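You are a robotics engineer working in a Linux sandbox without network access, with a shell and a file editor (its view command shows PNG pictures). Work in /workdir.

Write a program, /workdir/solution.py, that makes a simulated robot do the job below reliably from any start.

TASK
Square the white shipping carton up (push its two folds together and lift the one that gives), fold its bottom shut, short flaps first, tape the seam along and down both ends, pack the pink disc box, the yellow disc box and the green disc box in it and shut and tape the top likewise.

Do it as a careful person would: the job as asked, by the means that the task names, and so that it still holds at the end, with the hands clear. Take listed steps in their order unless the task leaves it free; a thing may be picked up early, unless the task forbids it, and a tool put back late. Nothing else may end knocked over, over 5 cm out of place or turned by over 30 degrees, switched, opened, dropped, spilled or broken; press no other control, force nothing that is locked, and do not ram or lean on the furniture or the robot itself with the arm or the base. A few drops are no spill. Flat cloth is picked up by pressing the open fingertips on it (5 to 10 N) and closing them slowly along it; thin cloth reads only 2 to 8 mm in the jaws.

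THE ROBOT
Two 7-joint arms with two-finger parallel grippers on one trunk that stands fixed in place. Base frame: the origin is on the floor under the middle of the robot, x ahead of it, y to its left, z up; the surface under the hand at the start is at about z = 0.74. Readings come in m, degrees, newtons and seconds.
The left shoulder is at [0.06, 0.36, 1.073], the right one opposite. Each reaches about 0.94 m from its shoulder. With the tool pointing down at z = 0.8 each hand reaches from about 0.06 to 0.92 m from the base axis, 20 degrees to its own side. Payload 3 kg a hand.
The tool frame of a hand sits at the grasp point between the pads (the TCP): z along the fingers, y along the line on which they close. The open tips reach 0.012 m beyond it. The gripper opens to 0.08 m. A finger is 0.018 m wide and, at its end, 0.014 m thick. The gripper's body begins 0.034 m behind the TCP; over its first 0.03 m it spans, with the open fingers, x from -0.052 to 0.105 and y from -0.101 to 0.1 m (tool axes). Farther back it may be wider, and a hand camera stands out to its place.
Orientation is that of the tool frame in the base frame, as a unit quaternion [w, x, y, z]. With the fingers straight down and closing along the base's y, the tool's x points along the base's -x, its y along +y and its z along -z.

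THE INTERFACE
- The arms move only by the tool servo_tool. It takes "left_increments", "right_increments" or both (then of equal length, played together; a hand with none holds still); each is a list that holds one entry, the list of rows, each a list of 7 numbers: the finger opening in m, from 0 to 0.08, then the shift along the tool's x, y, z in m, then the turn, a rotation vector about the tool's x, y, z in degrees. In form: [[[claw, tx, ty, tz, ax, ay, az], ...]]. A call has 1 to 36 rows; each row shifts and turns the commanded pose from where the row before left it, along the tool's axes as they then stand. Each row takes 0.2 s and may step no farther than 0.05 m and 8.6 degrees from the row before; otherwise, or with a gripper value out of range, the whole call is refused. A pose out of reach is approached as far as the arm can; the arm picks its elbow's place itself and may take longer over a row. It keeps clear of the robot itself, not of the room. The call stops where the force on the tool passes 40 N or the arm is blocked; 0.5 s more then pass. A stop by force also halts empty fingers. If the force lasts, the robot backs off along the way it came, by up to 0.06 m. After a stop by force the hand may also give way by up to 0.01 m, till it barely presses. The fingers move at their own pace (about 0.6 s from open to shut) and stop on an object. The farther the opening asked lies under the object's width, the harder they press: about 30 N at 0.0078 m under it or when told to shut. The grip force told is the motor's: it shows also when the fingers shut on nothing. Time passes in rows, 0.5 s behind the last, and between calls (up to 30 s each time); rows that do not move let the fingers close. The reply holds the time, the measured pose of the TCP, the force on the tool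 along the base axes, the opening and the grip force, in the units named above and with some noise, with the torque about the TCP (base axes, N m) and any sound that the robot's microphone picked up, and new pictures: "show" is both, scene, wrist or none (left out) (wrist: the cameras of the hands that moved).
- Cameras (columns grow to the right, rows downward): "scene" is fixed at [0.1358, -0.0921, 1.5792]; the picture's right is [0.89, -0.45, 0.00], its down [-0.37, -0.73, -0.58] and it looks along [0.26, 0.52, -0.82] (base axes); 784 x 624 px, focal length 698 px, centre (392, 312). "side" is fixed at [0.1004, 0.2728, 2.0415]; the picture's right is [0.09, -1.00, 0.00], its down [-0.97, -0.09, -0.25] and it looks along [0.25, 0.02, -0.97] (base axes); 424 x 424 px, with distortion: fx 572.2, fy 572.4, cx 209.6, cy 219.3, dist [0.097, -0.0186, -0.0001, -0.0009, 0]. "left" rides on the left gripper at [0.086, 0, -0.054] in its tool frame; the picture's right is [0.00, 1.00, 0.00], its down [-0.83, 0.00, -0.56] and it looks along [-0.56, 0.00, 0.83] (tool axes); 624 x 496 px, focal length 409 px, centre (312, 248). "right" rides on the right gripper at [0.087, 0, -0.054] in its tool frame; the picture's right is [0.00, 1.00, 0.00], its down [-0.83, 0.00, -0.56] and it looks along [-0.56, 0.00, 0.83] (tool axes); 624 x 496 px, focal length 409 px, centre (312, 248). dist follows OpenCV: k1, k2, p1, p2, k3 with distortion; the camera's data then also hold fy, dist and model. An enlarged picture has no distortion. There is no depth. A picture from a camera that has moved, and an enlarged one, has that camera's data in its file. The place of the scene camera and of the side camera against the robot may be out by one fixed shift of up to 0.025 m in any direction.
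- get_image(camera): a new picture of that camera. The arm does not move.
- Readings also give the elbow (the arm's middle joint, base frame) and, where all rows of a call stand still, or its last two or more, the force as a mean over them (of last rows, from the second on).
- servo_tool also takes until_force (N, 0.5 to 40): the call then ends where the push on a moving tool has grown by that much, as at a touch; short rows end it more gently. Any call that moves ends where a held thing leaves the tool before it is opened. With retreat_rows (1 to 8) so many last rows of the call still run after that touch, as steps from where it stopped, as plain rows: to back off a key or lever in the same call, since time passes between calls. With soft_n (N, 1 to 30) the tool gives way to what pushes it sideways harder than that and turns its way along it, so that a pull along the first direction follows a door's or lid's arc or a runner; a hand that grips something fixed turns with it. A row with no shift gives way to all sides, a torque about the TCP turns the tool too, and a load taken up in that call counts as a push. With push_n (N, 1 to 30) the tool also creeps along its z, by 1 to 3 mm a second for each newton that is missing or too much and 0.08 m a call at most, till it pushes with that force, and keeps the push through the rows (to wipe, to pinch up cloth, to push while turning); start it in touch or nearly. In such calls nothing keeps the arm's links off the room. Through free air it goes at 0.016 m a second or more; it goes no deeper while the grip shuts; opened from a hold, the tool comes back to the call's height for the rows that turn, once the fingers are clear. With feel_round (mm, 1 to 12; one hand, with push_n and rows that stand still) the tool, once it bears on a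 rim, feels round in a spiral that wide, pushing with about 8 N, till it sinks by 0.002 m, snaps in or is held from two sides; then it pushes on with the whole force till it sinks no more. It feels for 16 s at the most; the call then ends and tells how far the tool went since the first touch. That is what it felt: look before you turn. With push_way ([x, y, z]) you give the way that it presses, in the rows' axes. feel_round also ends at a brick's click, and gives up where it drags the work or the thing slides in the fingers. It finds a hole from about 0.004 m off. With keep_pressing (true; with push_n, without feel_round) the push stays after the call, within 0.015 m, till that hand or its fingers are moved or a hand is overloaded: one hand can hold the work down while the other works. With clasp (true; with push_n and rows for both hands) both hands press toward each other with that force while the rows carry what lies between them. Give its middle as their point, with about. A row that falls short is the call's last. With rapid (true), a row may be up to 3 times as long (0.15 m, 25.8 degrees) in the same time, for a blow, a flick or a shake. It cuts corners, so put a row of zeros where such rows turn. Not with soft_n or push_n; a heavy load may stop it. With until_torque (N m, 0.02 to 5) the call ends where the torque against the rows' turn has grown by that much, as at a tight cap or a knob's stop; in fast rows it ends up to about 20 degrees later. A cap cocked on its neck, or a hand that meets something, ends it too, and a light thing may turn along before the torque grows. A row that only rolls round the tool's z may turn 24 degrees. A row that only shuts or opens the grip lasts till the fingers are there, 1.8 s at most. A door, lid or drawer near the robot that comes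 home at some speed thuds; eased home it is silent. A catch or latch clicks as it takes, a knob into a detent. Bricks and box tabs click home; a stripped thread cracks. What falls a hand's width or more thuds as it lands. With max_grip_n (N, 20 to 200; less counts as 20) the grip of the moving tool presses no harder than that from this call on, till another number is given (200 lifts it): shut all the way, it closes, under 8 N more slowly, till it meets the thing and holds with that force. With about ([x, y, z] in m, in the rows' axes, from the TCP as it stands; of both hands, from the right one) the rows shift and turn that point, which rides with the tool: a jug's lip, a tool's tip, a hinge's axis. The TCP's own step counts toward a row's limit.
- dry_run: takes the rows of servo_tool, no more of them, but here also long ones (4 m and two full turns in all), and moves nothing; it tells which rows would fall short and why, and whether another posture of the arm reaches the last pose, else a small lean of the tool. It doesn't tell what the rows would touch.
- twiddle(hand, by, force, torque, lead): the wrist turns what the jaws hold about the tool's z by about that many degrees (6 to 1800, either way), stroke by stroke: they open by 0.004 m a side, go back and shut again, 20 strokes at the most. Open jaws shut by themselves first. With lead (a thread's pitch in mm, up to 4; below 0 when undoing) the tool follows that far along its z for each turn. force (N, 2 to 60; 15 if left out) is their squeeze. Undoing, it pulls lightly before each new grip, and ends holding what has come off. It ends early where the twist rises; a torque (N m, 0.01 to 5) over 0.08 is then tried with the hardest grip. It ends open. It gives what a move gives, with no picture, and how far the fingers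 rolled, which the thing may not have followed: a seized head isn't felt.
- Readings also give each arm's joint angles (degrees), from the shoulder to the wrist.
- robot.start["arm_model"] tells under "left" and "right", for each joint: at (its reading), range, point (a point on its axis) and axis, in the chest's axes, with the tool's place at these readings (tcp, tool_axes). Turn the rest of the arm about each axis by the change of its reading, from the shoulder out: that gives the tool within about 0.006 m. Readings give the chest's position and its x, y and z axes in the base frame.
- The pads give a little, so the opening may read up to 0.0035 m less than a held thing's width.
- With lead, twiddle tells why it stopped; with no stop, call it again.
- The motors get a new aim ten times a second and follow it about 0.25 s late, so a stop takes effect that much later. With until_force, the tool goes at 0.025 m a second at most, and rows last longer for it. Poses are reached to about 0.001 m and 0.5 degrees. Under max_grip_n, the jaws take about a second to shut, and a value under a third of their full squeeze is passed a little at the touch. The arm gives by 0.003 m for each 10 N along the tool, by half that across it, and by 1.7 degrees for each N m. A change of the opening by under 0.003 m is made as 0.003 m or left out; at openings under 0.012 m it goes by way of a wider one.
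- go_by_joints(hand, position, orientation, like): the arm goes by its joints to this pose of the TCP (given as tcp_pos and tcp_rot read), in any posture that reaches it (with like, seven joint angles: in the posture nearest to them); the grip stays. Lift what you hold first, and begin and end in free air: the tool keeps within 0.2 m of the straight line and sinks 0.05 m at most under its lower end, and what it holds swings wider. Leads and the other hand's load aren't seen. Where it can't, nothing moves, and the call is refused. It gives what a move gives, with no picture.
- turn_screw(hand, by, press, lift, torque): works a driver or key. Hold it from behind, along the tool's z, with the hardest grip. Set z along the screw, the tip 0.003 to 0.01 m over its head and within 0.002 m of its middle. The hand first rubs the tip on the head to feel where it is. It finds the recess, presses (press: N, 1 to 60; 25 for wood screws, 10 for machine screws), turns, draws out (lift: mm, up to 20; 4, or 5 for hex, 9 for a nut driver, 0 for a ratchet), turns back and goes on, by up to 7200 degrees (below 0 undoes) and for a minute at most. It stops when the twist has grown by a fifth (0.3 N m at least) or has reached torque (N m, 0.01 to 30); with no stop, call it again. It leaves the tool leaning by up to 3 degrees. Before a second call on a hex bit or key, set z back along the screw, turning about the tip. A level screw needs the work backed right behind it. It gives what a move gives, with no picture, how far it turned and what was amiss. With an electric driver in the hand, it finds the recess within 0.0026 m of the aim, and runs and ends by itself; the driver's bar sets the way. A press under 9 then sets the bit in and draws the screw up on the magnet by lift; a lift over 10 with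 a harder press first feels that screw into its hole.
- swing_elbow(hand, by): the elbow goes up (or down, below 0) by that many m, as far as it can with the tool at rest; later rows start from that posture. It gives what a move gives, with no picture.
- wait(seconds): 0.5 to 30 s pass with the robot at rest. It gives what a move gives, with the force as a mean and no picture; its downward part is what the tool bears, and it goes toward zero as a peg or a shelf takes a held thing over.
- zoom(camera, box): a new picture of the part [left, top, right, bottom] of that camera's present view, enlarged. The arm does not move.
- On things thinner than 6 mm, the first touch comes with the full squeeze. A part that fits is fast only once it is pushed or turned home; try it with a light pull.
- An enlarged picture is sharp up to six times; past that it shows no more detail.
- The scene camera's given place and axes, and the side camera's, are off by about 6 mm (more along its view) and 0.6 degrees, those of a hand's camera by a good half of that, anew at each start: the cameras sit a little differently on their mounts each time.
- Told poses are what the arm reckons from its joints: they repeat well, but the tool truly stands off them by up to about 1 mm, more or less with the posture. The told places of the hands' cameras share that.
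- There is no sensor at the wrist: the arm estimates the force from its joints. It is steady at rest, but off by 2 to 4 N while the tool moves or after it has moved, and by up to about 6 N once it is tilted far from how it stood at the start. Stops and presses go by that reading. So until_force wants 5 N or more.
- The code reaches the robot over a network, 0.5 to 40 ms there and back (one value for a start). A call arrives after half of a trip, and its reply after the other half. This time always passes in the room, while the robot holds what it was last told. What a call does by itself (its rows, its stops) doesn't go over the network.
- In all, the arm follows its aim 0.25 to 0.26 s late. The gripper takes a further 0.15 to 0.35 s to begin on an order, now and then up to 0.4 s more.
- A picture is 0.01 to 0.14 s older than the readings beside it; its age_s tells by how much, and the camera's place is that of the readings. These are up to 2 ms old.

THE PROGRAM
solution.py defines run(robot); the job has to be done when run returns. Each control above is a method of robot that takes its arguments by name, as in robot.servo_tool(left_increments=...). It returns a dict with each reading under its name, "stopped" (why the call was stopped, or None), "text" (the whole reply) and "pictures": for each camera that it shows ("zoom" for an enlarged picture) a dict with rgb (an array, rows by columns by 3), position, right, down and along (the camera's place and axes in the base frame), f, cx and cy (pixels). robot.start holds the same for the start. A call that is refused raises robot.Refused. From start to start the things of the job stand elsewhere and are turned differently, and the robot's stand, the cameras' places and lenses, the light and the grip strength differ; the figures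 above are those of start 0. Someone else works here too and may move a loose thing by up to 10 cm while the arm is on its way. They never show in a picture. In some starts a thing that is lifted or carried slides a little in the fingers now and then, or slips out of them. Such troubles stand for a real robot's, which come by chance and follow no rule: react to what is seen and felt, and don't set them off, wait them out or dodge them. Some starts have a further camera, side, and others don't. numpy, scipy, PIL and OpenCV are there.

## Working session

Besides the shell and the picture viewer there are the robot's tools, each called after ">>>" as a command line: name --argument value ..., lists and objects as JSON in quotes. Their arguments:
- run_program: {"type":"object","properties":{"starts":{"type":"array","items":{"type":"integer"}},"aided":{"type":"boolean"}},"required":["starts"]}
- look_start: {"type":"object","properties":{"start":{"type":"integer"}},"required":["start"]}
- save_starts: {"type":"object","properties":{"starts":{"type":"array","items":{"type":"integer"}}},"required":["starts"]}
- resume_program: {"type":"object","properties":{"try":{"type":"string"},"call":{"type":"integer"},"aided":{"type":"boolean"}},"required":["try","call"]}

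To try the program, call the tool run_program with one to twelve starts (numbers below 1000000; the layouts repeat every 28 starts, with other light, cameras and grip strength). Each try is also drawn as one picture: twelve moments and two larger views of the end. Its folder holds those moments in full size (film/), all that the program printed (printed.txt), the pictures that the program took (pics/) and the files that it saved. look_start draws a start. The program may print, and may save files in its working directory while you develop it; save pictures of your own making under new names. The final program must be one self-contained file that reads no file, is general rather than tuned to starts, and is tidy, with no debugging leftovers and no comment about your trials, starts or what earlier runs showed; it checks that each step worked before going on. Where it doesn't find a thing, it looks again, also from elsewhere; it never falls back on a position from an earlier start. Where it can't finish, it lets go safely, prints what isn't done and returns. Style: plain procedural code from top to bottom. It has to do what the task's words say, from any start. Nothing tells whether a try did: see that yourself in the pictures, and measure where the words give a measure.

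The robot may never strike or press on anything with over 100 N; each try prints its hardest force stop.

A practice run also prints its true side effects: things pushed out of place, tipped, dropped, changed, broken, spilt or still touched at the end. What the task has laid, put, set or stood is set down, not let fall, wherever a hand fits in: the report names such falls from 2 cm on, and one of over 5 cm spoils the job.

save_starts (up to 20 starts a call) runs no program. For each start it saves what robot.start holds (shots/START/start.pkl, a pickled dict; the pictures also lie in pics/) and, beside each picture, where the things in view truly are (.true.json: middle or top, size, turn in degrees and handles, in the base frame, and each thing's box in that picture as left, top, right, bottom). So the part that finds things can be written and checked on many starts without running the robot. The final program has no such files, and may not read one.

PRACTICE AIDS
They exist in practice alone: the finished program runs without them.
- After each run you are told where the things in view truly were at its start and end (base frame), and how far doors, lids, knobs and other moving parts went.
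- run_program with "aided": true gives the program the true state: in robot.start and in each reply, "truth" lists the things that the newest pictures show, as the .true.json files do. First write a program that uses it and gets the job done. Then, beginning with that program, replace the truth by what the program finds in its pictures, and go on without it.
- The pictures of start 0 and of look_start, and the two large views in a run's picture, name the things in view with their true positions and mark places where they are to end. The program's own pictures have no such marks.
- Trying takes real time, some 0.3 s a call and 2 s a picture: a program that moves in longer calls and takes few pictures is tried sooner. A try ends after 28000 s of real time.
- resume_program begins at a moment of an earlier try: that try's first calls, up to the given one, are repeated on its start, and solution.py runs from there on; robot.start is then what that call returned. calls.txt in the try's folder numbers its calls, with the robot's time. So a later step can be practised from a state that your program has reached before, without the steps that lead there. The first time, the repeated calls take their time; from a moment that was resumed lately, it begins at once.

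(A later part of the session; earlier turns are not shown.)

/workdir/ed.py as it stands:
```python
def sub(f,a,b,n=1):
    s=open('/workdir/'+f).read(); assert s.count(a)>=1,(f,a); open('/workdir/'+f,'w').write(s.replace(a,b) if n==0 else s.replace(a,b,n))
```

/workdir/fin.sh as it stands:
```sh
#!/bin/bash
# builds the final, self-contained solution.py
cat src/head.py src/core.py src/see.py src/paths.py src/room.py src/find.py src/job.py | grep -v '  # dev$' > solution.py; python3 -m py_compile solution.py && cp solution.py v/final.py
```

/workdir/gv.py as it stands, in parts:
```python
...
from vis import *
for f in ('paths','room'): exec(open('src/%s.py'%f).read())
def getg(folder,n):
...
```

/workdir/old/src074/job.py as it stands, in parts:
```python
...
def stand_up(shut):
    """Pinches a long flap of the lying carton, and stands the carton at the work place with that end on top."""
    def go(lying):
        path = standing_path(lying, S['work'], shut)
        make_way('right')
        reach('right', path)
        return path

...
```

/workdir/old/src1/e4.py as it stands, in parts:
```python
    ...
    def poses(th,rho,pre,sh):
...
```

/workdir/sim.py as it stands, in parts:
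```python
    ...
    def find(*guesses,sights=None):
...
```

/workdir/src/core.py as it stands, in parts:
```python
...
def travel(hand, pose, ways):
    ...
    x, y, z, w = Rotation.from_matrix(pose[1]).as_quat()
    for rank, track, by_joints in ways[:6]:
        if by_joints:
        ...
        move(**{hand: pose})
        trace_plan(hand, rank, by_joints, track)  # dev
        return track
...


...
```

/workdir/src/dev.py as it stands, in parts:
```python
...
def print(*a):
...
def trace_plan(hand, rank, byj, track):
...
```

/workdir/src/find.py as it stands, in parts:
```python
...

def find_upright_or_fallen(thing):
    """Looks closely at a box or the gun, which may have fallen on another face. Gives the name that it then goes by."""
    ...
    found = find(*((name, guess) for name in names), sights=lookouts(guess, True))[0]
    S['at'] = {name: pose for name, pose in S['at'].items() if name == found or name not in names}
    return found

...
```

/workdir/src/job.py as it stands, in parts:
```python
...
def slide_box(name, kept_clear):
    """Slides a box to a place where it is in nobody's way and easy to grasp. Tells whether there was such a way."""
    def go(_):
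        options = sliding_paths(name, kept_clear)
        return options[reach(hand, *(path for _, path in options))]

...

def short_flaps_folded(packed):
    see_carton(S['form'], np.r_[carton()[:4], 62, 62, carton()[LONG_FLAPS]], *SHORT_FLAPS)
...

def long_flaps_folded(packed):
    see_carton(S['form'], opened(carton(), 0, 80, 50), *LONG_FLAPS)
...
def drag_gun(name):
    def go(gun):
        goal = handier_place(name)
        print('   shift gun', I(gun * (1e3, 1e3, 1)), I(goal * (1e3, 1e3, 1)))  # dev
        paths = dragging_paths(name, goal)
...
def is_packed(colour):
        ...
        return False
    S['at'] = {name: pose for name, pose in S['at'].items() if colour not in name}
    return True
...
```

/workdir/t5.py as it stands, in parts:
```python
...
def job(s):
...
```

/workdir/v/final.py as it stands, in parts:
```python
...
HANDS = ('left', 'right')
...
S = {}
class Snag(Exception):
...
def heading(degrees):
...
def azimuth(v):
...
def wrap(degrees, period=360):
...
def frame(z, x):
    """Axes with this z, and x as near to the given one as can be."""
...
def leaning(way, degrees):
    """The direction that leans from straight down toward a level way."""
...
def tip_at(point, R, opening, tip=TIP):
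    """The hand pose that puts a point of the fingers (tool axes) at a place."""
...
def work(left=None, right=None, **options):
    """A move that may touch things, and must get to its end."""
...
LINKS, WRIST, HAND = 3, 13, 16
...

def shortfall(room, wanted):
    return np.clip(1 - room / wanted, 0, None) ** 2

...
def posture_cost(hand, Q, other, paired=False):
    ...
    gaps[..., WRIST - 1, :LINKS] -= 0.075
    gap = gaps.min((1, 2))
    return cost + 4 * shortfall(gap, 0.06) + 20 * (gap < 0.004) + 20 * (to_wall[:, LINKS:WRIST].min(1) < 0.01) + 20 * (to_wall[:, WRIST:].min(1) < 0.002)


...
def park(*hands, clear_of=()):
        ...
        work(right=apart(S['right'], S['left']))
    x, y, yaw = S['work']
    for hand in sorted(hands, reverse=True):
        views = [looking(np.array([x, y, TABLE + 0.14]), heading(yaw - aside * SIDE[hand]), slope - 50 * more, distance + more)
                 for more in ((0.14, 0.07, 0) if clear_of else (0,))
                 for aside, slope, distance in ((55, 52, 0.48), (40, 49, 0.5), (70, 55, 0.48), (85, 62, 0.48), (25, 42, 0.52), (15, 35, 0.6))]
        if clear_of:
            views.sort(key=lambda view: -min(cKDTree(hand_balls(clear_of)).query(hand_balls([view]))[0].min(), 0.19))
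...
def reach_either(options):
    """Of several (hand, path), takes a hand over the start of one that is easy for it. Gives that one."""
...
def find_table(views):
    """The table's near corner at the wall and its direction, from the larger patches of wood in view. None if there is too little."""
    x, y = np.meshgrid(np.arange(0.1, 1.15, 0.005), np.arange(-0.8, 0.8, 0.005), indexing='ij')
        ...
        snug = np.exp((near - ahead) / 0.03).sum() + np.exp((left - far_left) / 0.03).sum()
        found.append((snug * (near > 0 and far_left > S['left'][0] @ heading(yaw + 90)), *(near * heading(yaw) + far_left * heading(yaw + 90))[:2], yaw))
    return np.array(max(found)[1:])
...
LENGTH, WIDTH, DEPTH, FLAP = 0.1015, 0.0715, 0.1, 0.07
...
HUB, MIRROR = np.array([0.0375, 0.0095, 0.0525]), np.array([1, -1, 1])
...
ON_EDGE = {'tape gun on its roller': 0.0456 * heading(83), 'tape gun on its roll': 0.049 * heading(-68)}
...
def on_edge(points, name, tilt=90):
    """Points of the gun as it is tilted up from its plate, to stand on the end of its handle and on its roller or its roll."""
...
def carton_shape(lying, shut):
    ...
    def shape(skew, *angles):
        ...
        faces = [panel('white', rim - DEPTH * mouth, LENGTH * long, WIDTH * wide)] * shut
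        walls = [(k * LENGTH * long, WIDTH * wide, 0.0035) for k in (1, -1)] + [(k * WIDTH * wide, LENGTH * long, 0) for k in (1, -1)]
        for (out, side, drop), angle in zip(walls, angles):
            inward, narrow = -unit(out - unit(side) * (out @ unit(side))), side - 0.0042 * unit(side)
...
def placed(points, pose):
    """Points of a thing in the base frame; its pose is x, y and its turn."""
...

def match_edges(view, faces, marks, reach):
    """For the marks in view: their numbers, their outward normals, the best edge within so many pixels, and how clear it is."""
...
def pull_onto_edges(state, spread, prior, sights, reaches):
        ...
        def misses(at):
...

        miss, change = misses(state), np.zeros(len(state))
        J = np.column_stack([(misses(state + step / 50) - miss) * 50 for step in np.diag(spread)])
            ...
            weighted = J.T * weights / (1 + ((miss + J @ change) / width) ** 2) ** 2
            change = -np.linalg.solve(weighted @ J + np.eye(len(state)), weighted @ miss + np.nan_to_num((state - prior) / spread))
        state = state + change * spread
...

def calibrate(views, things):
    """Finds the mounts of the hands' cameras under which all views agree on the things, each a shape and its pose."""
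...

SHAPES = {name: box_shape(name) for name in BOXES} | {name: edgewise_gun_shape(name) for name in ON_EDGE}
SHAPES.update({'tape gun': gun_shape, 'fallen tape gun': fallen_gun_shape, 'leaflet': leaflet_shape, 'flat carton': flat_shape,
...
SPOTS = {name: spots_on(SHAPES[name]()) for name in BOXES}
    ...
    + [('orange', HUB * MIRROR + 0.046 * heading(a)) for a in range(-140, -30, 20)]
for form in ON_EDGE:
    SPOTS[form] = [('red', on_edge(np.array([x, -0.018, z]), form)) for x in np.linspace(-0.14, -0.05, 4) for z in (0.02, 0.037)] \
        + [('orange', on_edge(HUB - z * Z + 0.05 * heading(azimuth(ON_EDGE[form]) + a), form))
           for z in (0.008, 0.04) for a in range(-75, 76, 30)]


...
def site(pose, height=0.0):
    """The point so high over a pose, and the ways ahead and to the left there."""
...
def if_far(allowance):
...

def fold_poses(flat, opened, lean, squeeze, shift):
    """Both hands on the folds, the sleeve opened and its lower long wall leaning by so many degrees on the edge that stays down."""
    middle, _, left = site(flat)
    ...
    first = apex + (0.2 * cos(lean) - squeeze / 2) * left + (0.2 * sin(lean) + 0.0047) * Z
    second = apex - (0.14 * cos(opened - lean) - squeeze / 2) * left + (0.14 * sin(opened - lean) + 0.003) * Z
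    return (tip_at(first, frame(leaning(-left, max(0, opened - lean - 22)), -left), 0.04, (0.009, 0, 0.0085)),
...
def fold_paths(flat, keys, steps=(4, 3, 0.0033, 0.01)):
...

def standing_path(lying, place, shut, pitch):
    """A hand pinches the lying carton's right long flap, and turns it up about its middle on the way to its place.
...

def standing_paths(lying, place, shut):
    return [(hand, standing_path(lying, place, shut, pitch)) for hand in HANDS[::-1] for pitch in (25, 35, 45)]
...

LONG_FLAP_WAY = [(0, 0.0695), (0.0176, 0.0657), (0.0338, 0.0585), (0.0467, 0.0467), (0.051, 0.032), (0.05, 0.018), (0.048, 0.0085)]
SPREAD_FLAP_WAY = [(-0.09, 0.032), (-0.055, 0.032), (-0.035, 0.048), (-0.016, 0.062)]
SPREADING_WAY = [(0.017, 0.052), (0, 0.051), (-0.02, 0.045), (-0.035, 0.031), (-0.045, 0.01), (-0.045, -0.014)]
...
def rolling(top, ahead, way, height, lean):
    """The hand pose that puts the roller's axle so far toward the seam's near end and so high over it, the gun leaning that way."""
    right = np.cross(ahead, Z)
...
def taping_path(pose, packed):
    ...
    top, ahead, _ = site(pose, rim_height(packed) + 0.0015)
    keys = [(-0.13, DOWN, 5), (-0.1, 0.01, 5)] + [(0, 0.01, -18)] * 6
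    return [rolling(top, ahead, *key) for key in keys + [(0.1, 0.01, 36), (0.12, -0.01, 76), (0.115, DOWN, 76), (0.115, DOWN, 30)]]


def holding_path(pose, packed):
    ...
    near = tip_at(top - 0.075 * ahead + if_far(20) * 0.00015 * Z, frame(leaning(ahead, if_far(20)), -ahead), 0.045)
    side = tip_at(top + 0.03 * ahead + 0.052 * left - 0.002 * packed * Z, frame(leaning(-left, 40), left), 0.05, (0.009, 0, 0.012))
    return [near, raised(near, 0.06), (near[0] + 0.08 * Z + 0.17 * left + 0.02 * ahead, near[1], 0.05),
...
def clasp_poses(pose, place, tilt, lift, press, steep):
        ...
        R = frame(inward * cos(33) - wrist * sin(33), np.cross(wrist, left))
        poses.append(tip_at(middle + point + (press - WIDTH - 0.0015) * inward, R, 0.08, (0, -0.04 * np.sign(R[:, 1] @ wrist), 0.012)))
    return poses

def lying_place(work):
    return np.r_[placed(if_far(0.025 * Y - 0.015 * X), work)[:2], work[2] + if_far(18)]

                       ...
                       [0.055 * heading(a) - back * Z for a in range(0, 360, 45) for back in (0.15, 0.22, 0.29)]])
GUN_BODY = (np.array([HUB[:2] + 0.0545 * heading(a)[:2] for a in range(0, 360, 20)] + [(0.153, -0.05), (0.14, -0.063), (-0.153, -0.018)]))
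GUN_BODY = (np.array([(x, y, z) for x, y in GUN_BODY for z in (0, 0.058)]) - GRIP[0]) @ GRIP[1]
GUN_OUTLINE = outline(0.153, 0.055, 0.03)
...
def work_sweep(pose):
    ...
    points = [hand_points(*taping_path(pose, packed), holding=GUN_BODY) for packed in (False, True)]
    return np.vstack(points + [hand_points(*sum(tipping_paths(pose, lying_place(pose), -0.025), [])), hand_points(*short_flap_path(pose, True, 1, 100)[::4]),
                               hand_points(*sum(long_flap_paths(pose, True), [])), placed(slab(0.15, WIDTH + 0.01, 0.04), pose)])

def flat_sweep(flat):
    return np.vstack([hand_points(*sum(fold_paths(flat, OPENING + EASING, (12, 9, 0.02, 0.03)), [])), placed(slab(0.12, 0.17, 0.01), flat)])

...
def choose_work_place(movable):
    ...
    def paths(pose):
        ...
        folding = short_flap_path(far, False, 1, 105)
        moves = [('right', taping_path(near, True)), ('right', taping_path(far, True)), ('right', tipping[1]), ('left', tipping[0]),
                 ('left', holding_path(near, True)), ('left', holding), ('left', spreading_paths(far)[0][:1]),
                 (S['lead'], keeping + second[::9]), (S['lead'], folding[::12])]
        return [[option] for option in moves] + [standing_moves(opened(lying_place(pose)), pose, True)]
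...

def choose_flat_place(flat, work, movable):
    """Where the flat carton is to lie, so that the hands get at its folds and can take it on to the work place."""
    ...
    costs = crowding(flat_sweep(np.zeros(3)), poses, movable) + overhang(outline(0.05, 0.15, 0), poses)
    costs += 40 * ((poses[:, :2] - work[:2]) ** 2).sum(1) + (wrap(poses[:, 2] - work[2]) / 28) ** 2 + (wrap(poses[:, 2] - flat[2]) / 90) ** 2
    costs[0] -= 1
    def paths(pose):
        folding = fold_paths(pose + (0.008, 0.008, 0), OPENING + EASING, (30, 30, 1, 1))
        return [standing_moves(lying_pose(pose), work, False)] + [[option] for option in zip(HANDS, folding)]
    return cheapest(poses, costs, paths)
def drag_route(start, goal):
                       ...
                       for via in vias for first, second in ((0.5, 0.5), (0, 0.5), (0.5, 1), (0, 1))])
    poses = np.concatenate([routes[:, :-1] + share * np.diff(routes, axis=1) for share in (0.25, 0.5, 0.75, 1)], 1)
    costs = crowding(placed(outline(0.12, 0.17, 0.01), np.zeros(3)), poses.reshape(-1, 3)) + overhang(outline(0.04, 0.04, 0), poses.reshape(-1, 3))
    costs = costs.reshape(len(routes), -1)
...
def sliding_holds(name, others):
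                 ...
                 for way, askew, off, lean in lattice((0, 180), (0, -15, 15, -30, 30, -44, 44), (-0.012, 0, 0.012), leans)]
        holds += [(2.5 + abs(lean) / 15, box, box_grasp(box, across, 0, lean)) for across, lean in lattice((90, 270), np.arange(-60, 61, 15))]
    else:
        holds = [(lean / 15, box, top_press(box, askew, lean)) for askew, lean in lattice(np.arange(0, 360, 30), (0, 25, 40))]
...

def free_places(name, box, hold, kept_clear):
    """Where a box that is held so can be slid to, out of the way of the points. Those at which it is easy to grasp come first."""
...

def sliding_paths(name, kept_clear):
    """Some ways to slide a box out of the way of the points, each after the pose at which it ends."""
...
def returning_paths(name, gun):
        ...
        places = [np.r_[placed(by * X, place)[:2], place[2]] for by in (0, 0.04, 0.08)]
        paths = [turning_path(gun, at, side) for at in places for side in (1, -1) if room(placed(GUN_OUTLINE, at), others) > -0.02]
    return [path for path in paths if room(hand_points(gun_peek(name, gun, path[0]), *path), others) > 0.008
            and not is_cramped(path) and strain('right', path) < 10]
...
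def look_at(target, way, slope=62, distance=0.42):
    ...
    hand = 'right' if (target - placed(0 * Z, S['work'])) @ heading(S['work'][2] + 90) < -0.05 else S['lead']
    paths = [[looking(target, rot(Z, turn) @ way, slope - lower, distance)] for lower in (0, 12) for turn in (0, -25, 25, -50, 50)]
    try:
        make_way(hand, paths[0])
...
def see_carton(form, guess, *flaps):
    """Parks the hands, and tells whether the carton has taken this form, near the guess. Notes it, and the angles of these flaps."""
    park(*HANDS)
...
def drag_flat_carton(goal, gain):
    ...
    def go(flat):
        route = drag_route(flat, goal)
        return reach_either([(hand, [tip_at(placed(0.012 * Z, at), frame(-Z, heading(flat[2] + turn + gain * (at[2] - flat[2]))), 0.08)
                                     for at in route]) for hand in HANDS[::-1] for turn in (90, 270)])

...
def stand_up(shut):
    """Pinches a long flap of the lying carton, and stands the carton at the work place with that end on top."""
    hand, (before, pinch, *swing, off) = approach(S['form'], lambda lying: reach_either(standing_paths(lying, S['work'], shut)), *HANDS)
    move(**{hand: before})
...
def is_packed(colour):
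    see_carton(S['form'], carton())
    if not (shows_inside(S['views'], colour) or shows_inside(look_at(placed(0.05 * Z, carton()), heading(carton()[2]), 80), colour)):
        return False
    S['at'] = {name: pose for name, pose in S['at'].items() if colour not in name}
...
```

```bash
cd /workdir && python3 - <<'E'
from ed import sub
c,s,p,r,f,j=('src/%s.py'%n for n in ('core','see','paths','room','find','job'))
sub(c,"""    gap = gaps.min((1, 2))
    return cost + 4 * shortfall(gap, 0.06) + 20 * (gap < 0.004) + 20 * (to_wall[:, LINKS:WRIST].min(1) < 0.01) + 20 * (to_wall[:, WRIST:].min(1) < 0.002)""",
"""    gap = gaps.min((1, 2))
    touches = np.sum([gap < 0.004, to_wall[:, LINKS:WRIST].min(1) < 0.01, to_wall[:, WRIST:].min(1) < 0.002], 0)
    return cost + 4 * shortfall(gap, 0.06) + 20 * touches""")
sub(c,"""    x, y, yaw = S['work']
    for hand in sorted""","""    x, y, yaw = S['work']
    stands = (55, 52, 0.48), (40, 49, 0.5), (70, 55, 0.48), (85, 62, 0.48), (25, 42, 0.52), (15, 35, 0.6)
    for hand in sorted""")
sub(c,"""(0,))
                 for aside, slope, distance in ((55, 52, 0.48), (40, 49, 0.5), (70, 55, 0.48), (85, 62, 0.48), (25, 42, 0.52), (15, 35, 0.6))]""","(0,)) for aside, slope, distance in stands]")
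sub(c,"""def shortfall(room, wanted):
    return np.clip(1 - room / wanted""","""def shortfall(gap, wanted):
    return np.clip(1 - gap / wanted""")
sub(s,'''"""The table's near corner at the wall and its direction, from the larger patches of wood in view. None if there is too little."""''','''"""The table's near corner at the wall and its direction, from the larger patches of wood in view. None if there are few."""''')
sub(s,"""        found.append((snug * (near > 0 and far_left > S['left'][0] @ heading(yaw + 90)), *(near * heading(yaw) + far_left * heading(yaw + 90))[:2], yaw))""",
"""        corner = near * heading(yaw) + far_left * heading(yaw + 90)
        found.append((snug * (near > 0 and far_left > S['left'][0] @ heading(yaw + 90)), *corner[:2], yaw))""")
sub(s,"""        walls = [(k * LENGTH * long, WIDTH * wide, 0.0035) for k in (1, -1)] + [(k * WIDTH * wide, LENGTH * long, 0) for k in (1, -1)]""",
"""        walls = [(k * LENGTH * long, WIDTH * wide, 0.0035) for k in (1, -1)]
        walls += [(k * WIDTH * wide, LENGTH * long, 0) for k in (1, -1)]""")
sub(s,"""        miss, change = misses(state), np.zeros(len(state))""","""        miss, change, strayed = misses(state), np.zeros(len(state)), np.nan_to_num((state - prior) / spread)""")
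sub(s,"weighted @ miss + np.nan_to_num((state - prior) / spread))","weighted @ miss + strayed)")
sub(s,"""for form in ON_EDGE:
    SPOTS[form] = [('red', on_edge(np.array([x, -0.018, z]), form)) for x in np.linspace(-0.14, -0.05, 4) for z in (0.02, 0.037)] \\
        + [('orange', on_edge(HUB - z * Z + 0.05 * heading(azimuth(ON_EDGE[form]) + a), form))
           for z in (0.008, 0.04) for a in range(-75, 76, 30)]
""","""SPOTS.update({name: edgewise_gun_spots(name) for name in ON_EDGE})
""")
sub(s,"""SHAPES = {name: box_shape""","""def edgewise_gun_spots(name):
    handle = [('red', np.array([x, -0.018, z])) for x in np.linspace(-0.14, -0.05, 4) for z in (0.02, 0.037)]
    tread = [('orange', HUB - z * Z + 0.05 * heading(azimuth(ON_EDGE[name]) + a)) for z in (0.008, 0.04) for a in range(-75, 76, 30)]
    return [(paint, on_edge(point, name)) for paint, point in handle + tread]


SHAPES = {name: box_shape""".replace("for z in (0.008, 0.04) for a in range(-75, 76, 30)]","\n             for z in (0.008, 0.04) for a in range(-75, 76, 30)]").replace("+ a)) \n","+ a))\n"))
t=open(s).read()
import re
a=t.index('def match_edges'); b=t.index('def calibrate')
t=t[:a]+re.sub(r'\breaches\b','spans',re.sub(r'\breach\b','span',t[a:b]))+t[b:]
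open(s,'w').write(t)
sub(p,'''def fold_poses(flat, opened, lean, squeeze, shift):
    """Both hands on the folds, the sleeve opened and its lower long wall leaning by so many degrees on the edge that stays down."""''','''def fold_poses(flat, angle, lean, squeeze, shift):
    """Both hands on the folds, the sleeve opened by an angle and its lower long wall leaning on the edge that stays down."""''')
sub(p,"opened - lean","angle - lean",0)
t=open(p).read(); a=t.index('def standing_path('); b=t.index('def standing_paths')
t=t[:a]+re.sub(r'\bgrip\b','axes',t[a:b])+t[b:]; open(p,'w').write(t)
sub(p,"""    return [(pinch - 0.05 * ahead, axes, 0.06), (pinch, axes, 0.06)] + swing + [carried(1, lowest(1)), carried(1, lowest(1) + 0.05)[:2] + (0.04,)]""",
"""    down, off = carried(1, lowest(1)), carried(1, lowest(1) + 0.05)[:2] + (0.04,)
    return [(pinch - 0.05 * ahead, axes, 0.06), (pinch, axes, 0.06)] + swing + [down, off]""")
sub(p,"(0.0467, 0.0467), (0.051, 0.032), (0.05, 0.018), (0.048, 0.0085)]","(0.0467, 0.0467),\n                 (0.051, 0.032), (0.05, 0.018), (0.048, 0.0085)]")
sub(p,'''"""The hand pose that puts the roller's axle so far toward the seam's near end and so high over it, the gun leaning that way."""''','''"""The hand pose that has the roller's axle so far toward the seam's near end and so high, the gun leaning that way."""''')
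sub(p,"""[(0, 0.01, -18)] * 6
    return [rolling(top, ahead, *key) for key in keys + [(0.1, 0.01, 36), (0.12, -0.01, 76), (0.115, DOWN, 76), (0.115, DOWN, 30)]]""","""[(0, 0.01, -18)] * 6
    keys += [(0.1, 0.01, 36), (0.12, -0.01, 76), (0.115, DOWN, 76), (0.115, DOWN, 30)]
    return [rolling(top, ahead, *key) for key in keys]""")
sub(p,"""    side = tip_at(top + 0.03 * ahead + 0.052 * left - 0.002 * packed * Z, frame(leaning(-left, 40), left), 0.05, (0.009, 0, 0.012))""","""    beside = top + 0.03 * ahead + 0.052 * left - 0.002 * packed * Z
    side = tip_at(beside, frame(leaning(-left, 40), left), 0.05, (0.009, 0, 0.012))""")
sub(p,"""        poses.append(tip_at(middle + point + (press - WIDTH - 0.0015) * inward, R, 0.08, (0, -0.04 * np.sign(R[:, 1] @ wrist), 0.012)))""","""        pad = 0, -0.04 * np.sign(R[:, 1] @ wrist), 0.012
        poses.append(tip_at(middle + point + (press - WIDTH - 0.0015) * inward, R, 0.08, pad))""")
sub(p,"""def lying_place(work):
    return np.r_[placed(if_far(0.025 * Y - 0.015 * X), work)[:2], work[2] + if_far(18)]""","""def lying_place(place):
    return np.r_[placed(if_far(0.025 * Y - 0.015 * X), place)[:2], place[2] + if_far(18)]""")
sub(r,"""GUN_BODY = (np.array([HUB[:2] + 0.0545 * heading(a)[:2] for a in range(0, 360, 20)] + [(0.153, -0.05), (0.14, -0.063), (-0.153, -0.018)]))
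GUN_BODY = (np.array([(x, y, z) for x, y in GUN_BODY for z""","""GUN_RIM = [HUB[:2] + 0.0545 * heading(a)[:2] for a in range(0, 360, 20)] + [(0.153, -0.05), (0.14, -0.063), (-0.153, -0.018)]
GUN_BODY = (np.array([(x, y, z) for x, y in GUN_RIM for z""")
sub(r,"""    return np.vstack(points + [hand_points(*sum(tipping_paths(pose, lying_place(pose), -0.025), [])), hand_points(*short_flap_path(pose, True, 1, 100)[::4]),
                               hand_points(*sum(long_flap_paths(pose, True), [])), placed(slab(0.15, WIDTH + 0.01, 0.04), pose)])""",
"""    paths = [*tipping_paths(pose, lying_place(pose), -0.025), short_flap_path(pose, True, 1, 100)[::4], *long_flap_paths(pose, True)]
    return np.vstack(points + [hand_points(*sum(paths, [])), placed(slab(0.15, WIDTH + 0.01, 0.04), pose)])""".replace("short_flap_path(pose, True, 1, 100)[::4], *long_flap_paths(pose, True)]","short_flap_path(pose, True, 1, 100)[::4],\n             *long_flap_paths(pose, True)]"))
sub(r,"""    return np.vstack([hand_points(*sum(fold_paths(flat, OPENING + EASING, (12, 9, 0.02, 0.03)), [])), placed(slab(0.12, 0.17, 0.01), flat)])""","""    paths = fold_paths(flat, OPENING + EASING, (12, 9, 0.02, 0.03))
    return np.vstack([hand_points(*sum(paths, [])), placed(slab(0.12, 0.17, 0.01), flat)])""")
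sub(r,"""        moves = [('right', taping_path(near, True)), ('right', taping_path(far, True)), ('right', tipping[1]), ('left', tipping[0]),
                 ('left', holding_path(near, True)), ('left', holding), ('left', spreading_paths(far)[0][:1]),
                 (S['lead'], keeping + second[::9]), (S['lead'], folding[::12])]""","""        moves = [('right', taping_path(near, True)), ('right', taping_path(far, True)), ('right', tipping[1]),
                 ('left', tipping[0]), ('left', holding_path(near, True)), ('left', holding),
                 ('left', spreading_paths(far)[0][:1]), (S['lead'], keeping + second[::9]), (S['lead'], folding[::12])]""")
sub(r,"def choose_flat_place(flat, work, movable):","def choose_flat_place(flat, place, movable):")
sub(r,"""    costs += 40 * ((poses[:, :2] - work[:2]) ** 2).sum(1) + (wrap(poses[:, 2] - work[2]) / 28) ** 2 + (wrap(poses[:, 2] - flat[2]) / 90) ** 2""","""    costs += 40 * ((poses[:, :2] - place[:2]) ** 2).sum(1) + (wrap(poses[:, 2] - place[2]) / 28) ** 2
    costs += (wrap(poses[:, 2] - flat[2]) / 90) ** 2""")
sub(r,"standing_moves(lying_pose(pose), work, False)","standing_moves(lying_pose(pose), place, False)")
sub(r,"""for share in (0.25, 0.5, 0.75, 1)], 1)
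    costs = crowding(placed(outline(0.12, 0.17, 0.01), np.zeros(3)), poses.reshape(-1, 3)) + overhang(outline(0.04, 0.04, 0), poses.reshape(-1, 3))""","""for share in (0.25, 0.5, 0.75, 1)], 1).reshape(-1, 3)
    costs = crowding(placed(outline(0.12, 0.17, 0.01), np.zeros(3)), poses) + overhang(outline(0.04, 0.04, 0), poses)""")
sub(r,"    poses = np.concatenate([routes[:, :-1] + share * np.diff(routes, axis=1) for share in (0.25, 0.5, 0.75, 1)], 1).reshape(-1, 3)","    poses = np.hstack([routes[:, :-1] + share * np.diff(routes, axis=1) for share in (0.25, 0.5, 0.75, 1)]).reshape(-1, 3)")
sub(r,"box_grasp(box, across, 0, lean)) for across, lean","box_grasp(box, across, 0, lean))\n                  for across, lean")
sub(r,"""        paths = [turning_path(gun, at, side) for at in places for side in (1, -1) if room(placed(GUN_OUTLINE, at), others) > -0.02]""","""        paths = [turning_path(gun, at, side) for at in places for side in (1, -1)
                 if room(placed(GUN_OUTLINE, at), others) > -0.02]""")
t=open(r).read(); a=t.index('def free_places('); b=t.index('def sliding_paths')
t=t[:a]+re.sub(r'\bapart\b','clear',t[a:b])+t[b:]; open(r,'w').write(t)
sub(f,"distance)] for lower in (0, 12) for turn in (0, -25, 25, -50, 50)]","distance)]\n             for lower in (0, 12) for turn in (0, -25, 25, -50, 50)]")
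sub(f,'''"""Parks the hands, and tells whether the carton has taken this form, near the guess. Notes it, and the angles of these flaps."""''','''"""Parks the hands, and tells whether the carton has taken this form, near the guess. Notes it, and these flaps' angles."""''')
sub(j,"""        return reach_either([(hand, [tip_at(placed(0.012 * Z, at), frame(-Z, heading(flat[2] + turn + gain * (at[2] - flat[2]))), 0.08)
                                     for at in route]) for hand in HANDS[::-1] for turn in (90, 270)])""","""        paths = [[tip_at(placed(0.012 * Z, at), frame(-Z, heading(flat[2] + turn + gain * (at[2] - flat[2]))), 0.08)
                  for at in route] for turn in (90, 270)]
        return reach_either([(hand, path) for hand in HANDS[::-1] for path in paths])""")
sub(j,"""    hand, (before, pinch, *swing, off) = approach(S['form'], lambda lying: reach_either(standing_paths(lying, S['work'], shut)), *HANDS)""","""    def go(lying):
        return reach_either(standing_paths(lying, S['work'], shut))

    hand, (before, pinch, *swing, off) = approach(S['form'], go, *HANDS)""")
sub(j,"""    if not (shows_inside(S['views'], colour) or shows_inside(look_at(placed(0.05 * Z, carton()), heading(carton()[2]), 80), colour)):
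        return False""","""    middle, ahead, _ = site(carton(), 0.05)
    if not (shows_inside(S['views'], colour) or shows_inside(look_at(middle, ahead, 80), colour)):
        return False""")
E
./fin.sh; python3 lint.py | grep -v "^shadow.* \(x\|y\|z\|a\|name\|lean\|middle\|half\|colour\|back\)$"; awk 'length>130' v/final.py; grep -n "span" src/see.py | head -30; cat sim.py | head -70
```

```text
shadow park stands
shadow see_carton form
undefined []
unused ['box_shape', 'edgewise_gun_shape', 'edgewise_gun_spots', 'is_packed', 'pack', 'run']
unused local travel {'rank'}
unused local short_flaps_folded {'packed'}
unused local long_flaps_folded {'packed'}
unused local go {'gun'}
2162 lines; >120: 69  >130: 0
{'arms': 4, 'at': 47, 'casts': 3, 'chest': 2, 'corner': 5, 'fallen tape gun': 1, 'flat carton': 1, 'form': 22, 'gun place': 7, 'heard': 4, 'held': 11, 'inward': 9, 'lane': 1, 'lead': 16, 'leaflet': 1, 'left': 3, 'mounts': 4, 'reply': 6, 'right': 6, 'robot': 8, 'slots': 5, 'tape gun': 1, 'views': 3, 'wall': 5, 'work': 15}
205:def match_edges(view, faces, marks, span):
215:    steps = np.arange(-span - 4, span + 3)
225:        painted[paints == paint] = likeness(tone[paints == paint, 1:2 * span + 2], paint)
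227:    best = (np.arange(len(seen)), (clear * np.exp(-(steps[4:-2] / (span + 1)) ** 2)).argmax(1))
228:    shift = best[1] - span + np.clip((after - before)[best] / (2 * (2 * here - before - after)[best] + 1e-6), -0.5, 0.5)
232:def agreement(views, shape, pose, span=2):
235:    clear = np.concatenate([match_edges(view, faces, edge_marks(faces), span)[3] for view in views])
239:def pull_onto_edges(state, spread, prior, sights, spans):
243:    for span in spans:
244:        matches = [match_edges(view, faces, mark, span) for (view, faces), mark in zip(sights(state), marks)]
253:        for width in (span, span * 0.7, span * 0.5, span * 0.4):
260:def refine(views, shape, pose, spans=(14, 9, 6, 4, 3)):
263:                           lambda at: [(view, faces) for faces in [faces_at(shape, at)] for view in views], spans)
"""Offline kinematic run of the whole job: python3 sim.py [-v] [-s seed] layouts"""
import sys,os,time,pickle,traceback
args=sys.argv[1:]; VERB='-v' in args; args=[a for a in args if a!='-v']; SEED=0; LASTK=99
if '-s' in args: i=args.index('-s'); SEED=int(args[i+1]); del args[i:i+2]
if '-l' in args: i=args.index('-l'); LASTK=int(args[i+1]); del args[i:i+2]
sys.argv=sys.argv[:1]
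from t5 import *
import geo; G=geo.g
def sim(s):
    S.clear(); S['offline']=1; f=fresh(s); S.update(pickle.load(open('v/layouts.pkl','rb'))[s]); S['plans']=0; out=[]; rng=np.random.default_rng(s+100*SEED); t0=time.time(); A=S['at']
    if SEED:
        for n in COLOURS+('tape gun','flat carton'):
            sg=(.006,.006,3) if SEED<10 else (.025,.025,40) if n in COLOURS else (.02,.02,8); h=BULK[n][0][1] if n!='tape gun' else (.153,.055)
            for _ in range(200):
                p=A[n]+rng.normal(0,1,3)*sg; P0=placed(outline(h[0],h[1],.01),p)
                if room(P0,other_things(n))>(.02 if SEED>=10 else .005) and (n not in COLOURS or ((P0-S['corner'])@S['inward']).min()>.02 and room(P0,['wall'])>.04): A[n]=p; break
    st=dict(k=0,bad={},n=0)
    def P(*a):
        t=' '.join(str(x) for x in a)
        if VERB or any(w in t for w in ('SNAG','work ','flat ','shift','stand ')) and 'not done' not in t: out.append('[%d]'%st['k']+t.replace('Trouble while trying to ','')[:1700 if 'TRACK' in t else 170])
    def flag(kind,v,worse=min):
        k=(st['k'],kind); st['bad'][k]=worse(st['bad'].get(k,v),v)
    def watch(f):
        B={h:arm_balls(h,f.q[h][None])[0] for h in HANDS}
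        g=np.linalg.norm(B['left'][:,None]-B['right'],axis=2)-BALL_RADII[:,None]-BALL_RADII; g[HAND:,HAND:]=1
        if g.min()<.008: flag('arms',int(g.min()*1e3))
        if os.environ.get('QK')==str(st['k']) and np.abs(f.q['left']-st.get('ql',0)).max()>6: st['ql']=f.q['left']; out.append('Q '+I(f.q['left'])+' p '+I(f.pose('left')[0]*1e3))
        for h in HANDS:
            w=(S['wall'][1]-B[h]@S['wall'][0]-BALL_RADII)[LINKS:].min()
            if w<.004: flag('wall',int(w*1e3))
            lo,hi=np.array(S['arms'][h]['range']).T; m=np.minimum(f.q[h]-lo,hi-f.q[h])
            if m.min()<1: flag(h[0]+'lim%d'%(m.argmin()+1),int(m.min()))
            HP=hand_points(f.pose(h)+(f.w[h],))
            if h=='right' and st['k'] in (6,16) and 'right' in S['held']:
                p,R=f.pose(h); GP=p+GUN_BODY@R.T; c=carton(); loc=(GP-placed(0*Z,c))@rot(Z,c[2]); side=loc[:,1].mean()
                if side<-.05 and p[2]>.85:
                    top=.172 if st['k']==6 else .102; d=np.max(np.abs(loc-(0,0,0))-(LENGTH,WIDTH,top),1).min()
                    if d<.02: flag('gun_carton',int(d*1e3))
                    if loc[:,2].min()<.04: flag('gun_table',int(loc[:,2].min()*1e3))
                    b=arm_balls(h,f.q[h][None])[0]; low=(b[:,2]-BALL_RADII)[LINKS:HAND].min()-TABLE
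                    if low<.12: flag('armlow',int(low*1e3))
                d=cKDTree(hand_points(f.pose('left')+(f.w['left'],))).query(np.vstack([GP,HP]))[0].min()
                if d<.022: flag('gun_left%d'%(np.round(((p+R@GRIP[1].T@(ROLLER-GRIP[0])-placed(0*Z,c))@rot(Z,c[2]))[0]*20)*50),int(d*1e3))
                d=np.linalg.norm(to_shoulder('right',p-.25*R[:,2]))
                if d<.31: flag('cramp',int(d*1e3))
                d=room(GP,[n for n in A if n in BOXES or n=='leaflet'])
                if d<.015: flag('gun_other',int(d*1e3))
            for n in A:
                if n==st.get('handled') or n not in BULK or 'carton' in n or 'sleeve' in n or n=='wall' or n=='tape gun' and st['k'] in (6,16) and h=='right' or n in COLOURS and st['k']==11+COLOURS.index(n): continue
                d=gap_to(HP,n,A[n])
                if d<.004: flag(h[0]+'hit_'+n[:4],int(d*1e3))
            if h in f.cmd:
                e=np.linalg.norm(f.pose(h)[0]-f.cmd[h][0])
                if e>.003 and f.cmd[h][0][2]<1.06 or e>.045: flag(h[0]+'miss',int(e*1e3),max)
    f.watch=watch
    def tp(hand,rank,byj,track):
        if rank>3: flag(hand[0]+'rank',round(float(rank),1),max)
        if os.environ.get('QK')==str(st['k']) and hand=='left': P('   TRACK',' | '.join(I(q) for q in track))
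        if VERB: P('   reach',hand,'%.1f'%rank,'J' if byj else 's',I(track[0]),'->',I(track[-1]))
    def find(*guesses,sights=None):
        next(iter(sights or [0]),None); name,pose=guesses[0]; pose=np.array(pose,float)
        if len(guesses)>1 and name not in BOXES:
            pose[:3]+=rng.normal(0,1,3)*(.003,.003,1)
            if name=='standing sleeve' and st['k']==4: pose[2]+=3
            if st['k']==14 and 1: pose[:2]-=.012*heading(pose[2])[:2]
            if st['k']==15: pose[:2]-=.01*heading(pose[2]+90)[:2]
            if name=='flat carton': pose[2]=guesses[0][1][2]+rng.normal(0,1.5)
        A[name]=pose; return name,[0]
    def force(h):
        st['n']+=h=='left'; return heading(S['work'][2]+90)*st['n']*6*(h=='left')
```

```bash
cd /workdir && python3 - <<'E'
from ed import sub
c,j='src/core.py','src/job.py'
sub(c,"    stands = (55","    outlooks = (55"); sub(c,"distance in stands]","distance in outlooks]")
sub(c,"for rank, track, by_joints in ways[:6]:","for _, track, by_joints in ways[:6]:"); sub(c,"trace_plan(hand, rank, by_joints, track)","trace_plan(hand, _, by_joints, track)")
sub(j,"def short_flaps_folded(packed):","def short_flaps_folded(_):"); sub(j,"def long_flaps_folded(packed):","def long_flaps_folded(_):")
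sub(j,"""    def go(gun):
        goal = handier_place(name)
        print('   shift gun', I(gun *""","""    def go(_):
        goal = handier_place(name)
        print('   shift gun', I(_ *""")
E
timeout 560 python3 sim.py 3 8 2>&1 | cut -c1-260; ./fin.sh; python3 lint.py | tail -4 | cut -c1-200
```

```text
 3 CRASH Traceback (most recent call last):
  File "/workdir/sim.py", line 112, in sim
    try: step[1](*step[3:]); ok=step[2] is None or step[2](*step[3:])
         ~~~~~~~^^^^^^^^^^^
  File "/workdir/solution.py", line 1897, in stand_up
    hand, (before, pinch, *swing, off) = approach(S['form'], go, *HANDS)
                                         ~~~~~~~~^^^^^^^^^^^^^^^^^^^^^^^
  File "/workdir/solution.py", line 1685, in approach
    planned = S['at'][name]
              ~~~~~~~^^^^^^
KeyError: 'lying carton'
 50s | [0]SNAG elbow 6,-70,-13,165,-12,85,3 [0]SNAG elbow 6,-70,-13,165,-12,85,3 [0]SNAG elbow 6,-70,-13,165,-12,85,3 W 494,51,0 0.6+0.7 F 445,91,5 1.2+1.3 R24 | 6:gun_carton=19 6:gun_left0=9 6:gun_left-50=13 6:cramp=266
 8 CRASH Traceback (most recent call last):
  File "/workdir/sim.py", line 112, in sim
    try: step[1](*step[3:]); ok=step[2] is None or step[2](*step[3:])
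         ~~~~~~~^^^^^^^^^^^
  File "/workdir/solution.py", line 1897, in stand_up
    hand, (before, pinch, *swing, off) = approach(S['form'], go, *HANDS)
                                         ~~~~~~~~^^^^^^^^^^^^^^^^^^^^^^^
  File "/workdir/solution.py", line 1685, in approach
    planned = S['at'][name]
              ~~~~~~~^^^^^^
KeyError: 'lying carton'
 60s | W 628,-254,-12 7.3+1.7 F 565,-327,-25 1.5+1.6 green 912,-94,-53 R24 | 6:gun_carton=19 6:gun_left0=9 6:gun_left-50=13
undefined []
unused ['box_shape', 'edgewise_gun_shape', 'edgewise_gun_spots', 'is_packed', 'pack', 'run']
2162 lines; >120: 69  >130: 0
{'arms': 4, 'at': 47, 'casts': 3, 'chest': 2, 'corner': 5, 'fallen tape gun': 1, 'flat carton': 1, 'form': 22, 'gun place': 7, 'heard': 4, 'held': 11, 'inward': 9, 'lane': 1, 'lead': 16, 'leaflet': 1,
```

```bash
cd /workdir && sed -n 70,140p sim.py | cut -c1-260; echo ONLY=$ONLY
```

```text
        st['n']+=h=='left'; return heading(S['work'][2]+90)*st['n']*6*(h=='left')
    def roll(top,ahead,*keys):
        G['work'](right=[rolling(top,ahead,*k) for k in keys],step=0.01,turn=6); w,h,l=keys[-1]
        r=['rip']*int(abs(w)<.1115 and h<.0125)+['snap']*int(w>0 and h<-.03 and l<=28); S['heard']+=r; return r
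    def is_packed(c): G['park'](*HANDS); del A[c]; return True
    def fit_flaps(v,sh,pose,fl): return pose
    def set_jaws(h,o,*a): G['work'](**{h:S[h][:2]+(o,)}); return o
    G.update(print=P,trace=lambda *h:None,trace_plan=tp,find=find,look=lambda *h:[0],seen_again=lambda n,*h:A[n],grip=lambda h,*a:set_jaws(h,0.),
             force=force,roll=roll,fit_flaps=fit_flaps,refine=lambda v,s,p,r:p,shows_tape=lambda *a:True,brief=lambda T:'',trouble=lambda:None,gun_check=lambda:None,gun_now=lambda:None)
    G.setdefault('plan0',G['plan']); PL=[]; G.setdefault('slide0',G['slide_box']); G.setdefault('drag0',G['drag_flat_carton'])
    def slide_spy(n,k):
        st['handled']=n; r=G['slide0'](n,k); st['handled']=None
        if not r: P('shift  NO',n)
        return r
    def drag_spy(goal,gain):
        for n in COLOURS+('leaflet','tape gun'):
            d=room(np.vstack(spread_over(placed(outline(.12,.17,.01),np.zeros(3)),np.array(smooth(drag_route(carton(),goal),(.01,.01,4))))),[n])
            if d<.003: flag('route_'+n[:4],int(d*1e3))
        return G['drag0'](goal,gain)
    G.update(slide_box=slide_spy,drag_flat_carton=drag_spy)
    def plan_spy(*a): PL.append(a); return G['plan0'](*a)
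    G['plan']=plan_spy
    def explain(hand,path,standing,working=None):
        now=joints(hand)[None]; Q=postures(hand,path[0]); other=standing if working is None else working
        P('PLAN',hand,'now',I(now[0]),'to',I(path[0][0]*1e3),'n=%d'%len(Q),'paired' if working is not None else '','servo way %.1f'%follow(hand,now,[S[hand],path[0]],standing)[0][0])
        if len(Q):
            c,tr=follow(hand,Q,path,other); k=c.argmin(); mid=now+(Q[k]-now)*np.linspace(.1,.9,7)[:,None]
            P('  cost %.1f jway %s'%(c[k],I(posture_cost(hand,mid,standing[0]))),'along',I([posture_cost(hand,q[None],other[min(i,len(other)-1)],len(other)>1)[0] for i,q in enumerate(tr[k])]))
            geo.print=P; cs=[posture_cost(hand,q[None],other[min(i,len(other)-1)],len(other)>1)[0] for i,q in enumerate(tr[k])]; i=int(np.argmax(cs)); why(hand,tr[k][i:i+1],other[min(i,len(other)-1):]); why(hand,mid[posture_cost(hand,mid,standing[0]).argmax()]
    S.update(T={},slots=SLOTS,form='flat carton',work=np.r_[placed(np.array([0.2,-0.43,0]),A['wall'])[:2],A['wall'][2]])
    res='ok'; S['lead']=HANDS[int(S['work'][1] < -0.1)]
    try:
        G['park'](*HANDS)
        for k,step in enumerate(G['STEPS']):
            if k==0 or k>LASTK: continue
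            if os.environ.get('ONLY') and k>1 and k not in (6,16):
                if k in (3,9): A.pop(S['form']); S['form']=standing_form(k==9); A[S['form']]=opened(S['work'],0,80,50)
                if k in (11,12,13): del A[COLOURS[k-11]]
                continue
            st['k']=k; step=list(step)
            if step[2] is G['is_packed']: step[2]=is_packed
            st['failed']=0
            try: step[1](*step[3:]); ok=step[2] is None or step[2](*step[3:])
            except Snag as e:
                P('SNAG',e); ok=False
                if VERB:
                    for a in PL[-3:]: explain(*a)
            if not ok: res='FAIL %d'%k; break
    except Exception: res='CRASH '+traceback.format_exc()
    bad=' '.join('%d:%s=%s'%(k,n,v) for (k,n),v in st['bad'].items())
    if VERB: return '\n'.join(['%2d %s'%(s,res)]+out+[bad])
    short=' '.join(' '.join(o.split()[1:4]) if 'SNAG' not in o else o for o in out).replace('work','W').replace('flat','F').replace('shift ','').replace('stand ','').replace('right ','R').replace('left ','L')
    return '%2d %s %.0fs | %s | %s'%(s,res,time.time()-t0,short,bad)
if __name__=='__main__':
    L=[int(a) for a in args] or [k for k in range(28) if k not in (8,25)]
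    with Pool(2) as Pl:
        for r in Pl.imap(sim,L,1): print(r,flush=True)
ONLY=
```

```bash
cd /workdir && python3 - <<'E'
from ed import sub
sub('src/find.py',"""    S['at'] = {name: pose for name, pose in S['at'].items() if name == found or name not in names}
    return found""","""    forget(*(name for name in names if name != found))
    return found""")
sub('src/find.py',"""def find_upright_or_fallen(thing):""","""def forget(*names):
    for name in names:
        S['at'].pop(name, None)


def find_upright_or_fallen(thing):""")
sub('src/job.py',"""    S['at'] = {name: pose for name, pose in S['at'].items() if colour not in name}""","""    forget(colour, 'fallen ' + colour)""")
E
timeout 560 python3 sim.py 3 8 2>&1 | cut -c1-330; ./fin.sh
```

```text
 3 ok 80s | [0]SNAG elbow 6,-70,-13,165,-12,85,3 [0]SNAG elbow 6,-70,-13,165,-12,85,3 [0]SNAG elbow 6,-70,-13,165,-12,85,3 W 494,51,0 0.6+0.7 F 445,91,5 1.2+1.3 R24 R25 pink 402,461,150 | 6:gun_carton=19 6:gun_left0=9 6:gun_left-50=13 6:cramp=266 16:gun_left0=9 16:gun_left-50=13 16:cramp=254
 8 ok 171s | W 628,-254,-12 7.3+1.7 F 565,-327,-25 1.5+1.6 green 912,-94,-53 R24 R45 pink 757,-81,158 yellow 874,-200,93 green 852,-94,-53 | 6:gun_carton=19 6:gun_left0=9 6:gun_left-50=13 16:gun_left0=9 16:gun_left-50=13 16:cramp=291
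```

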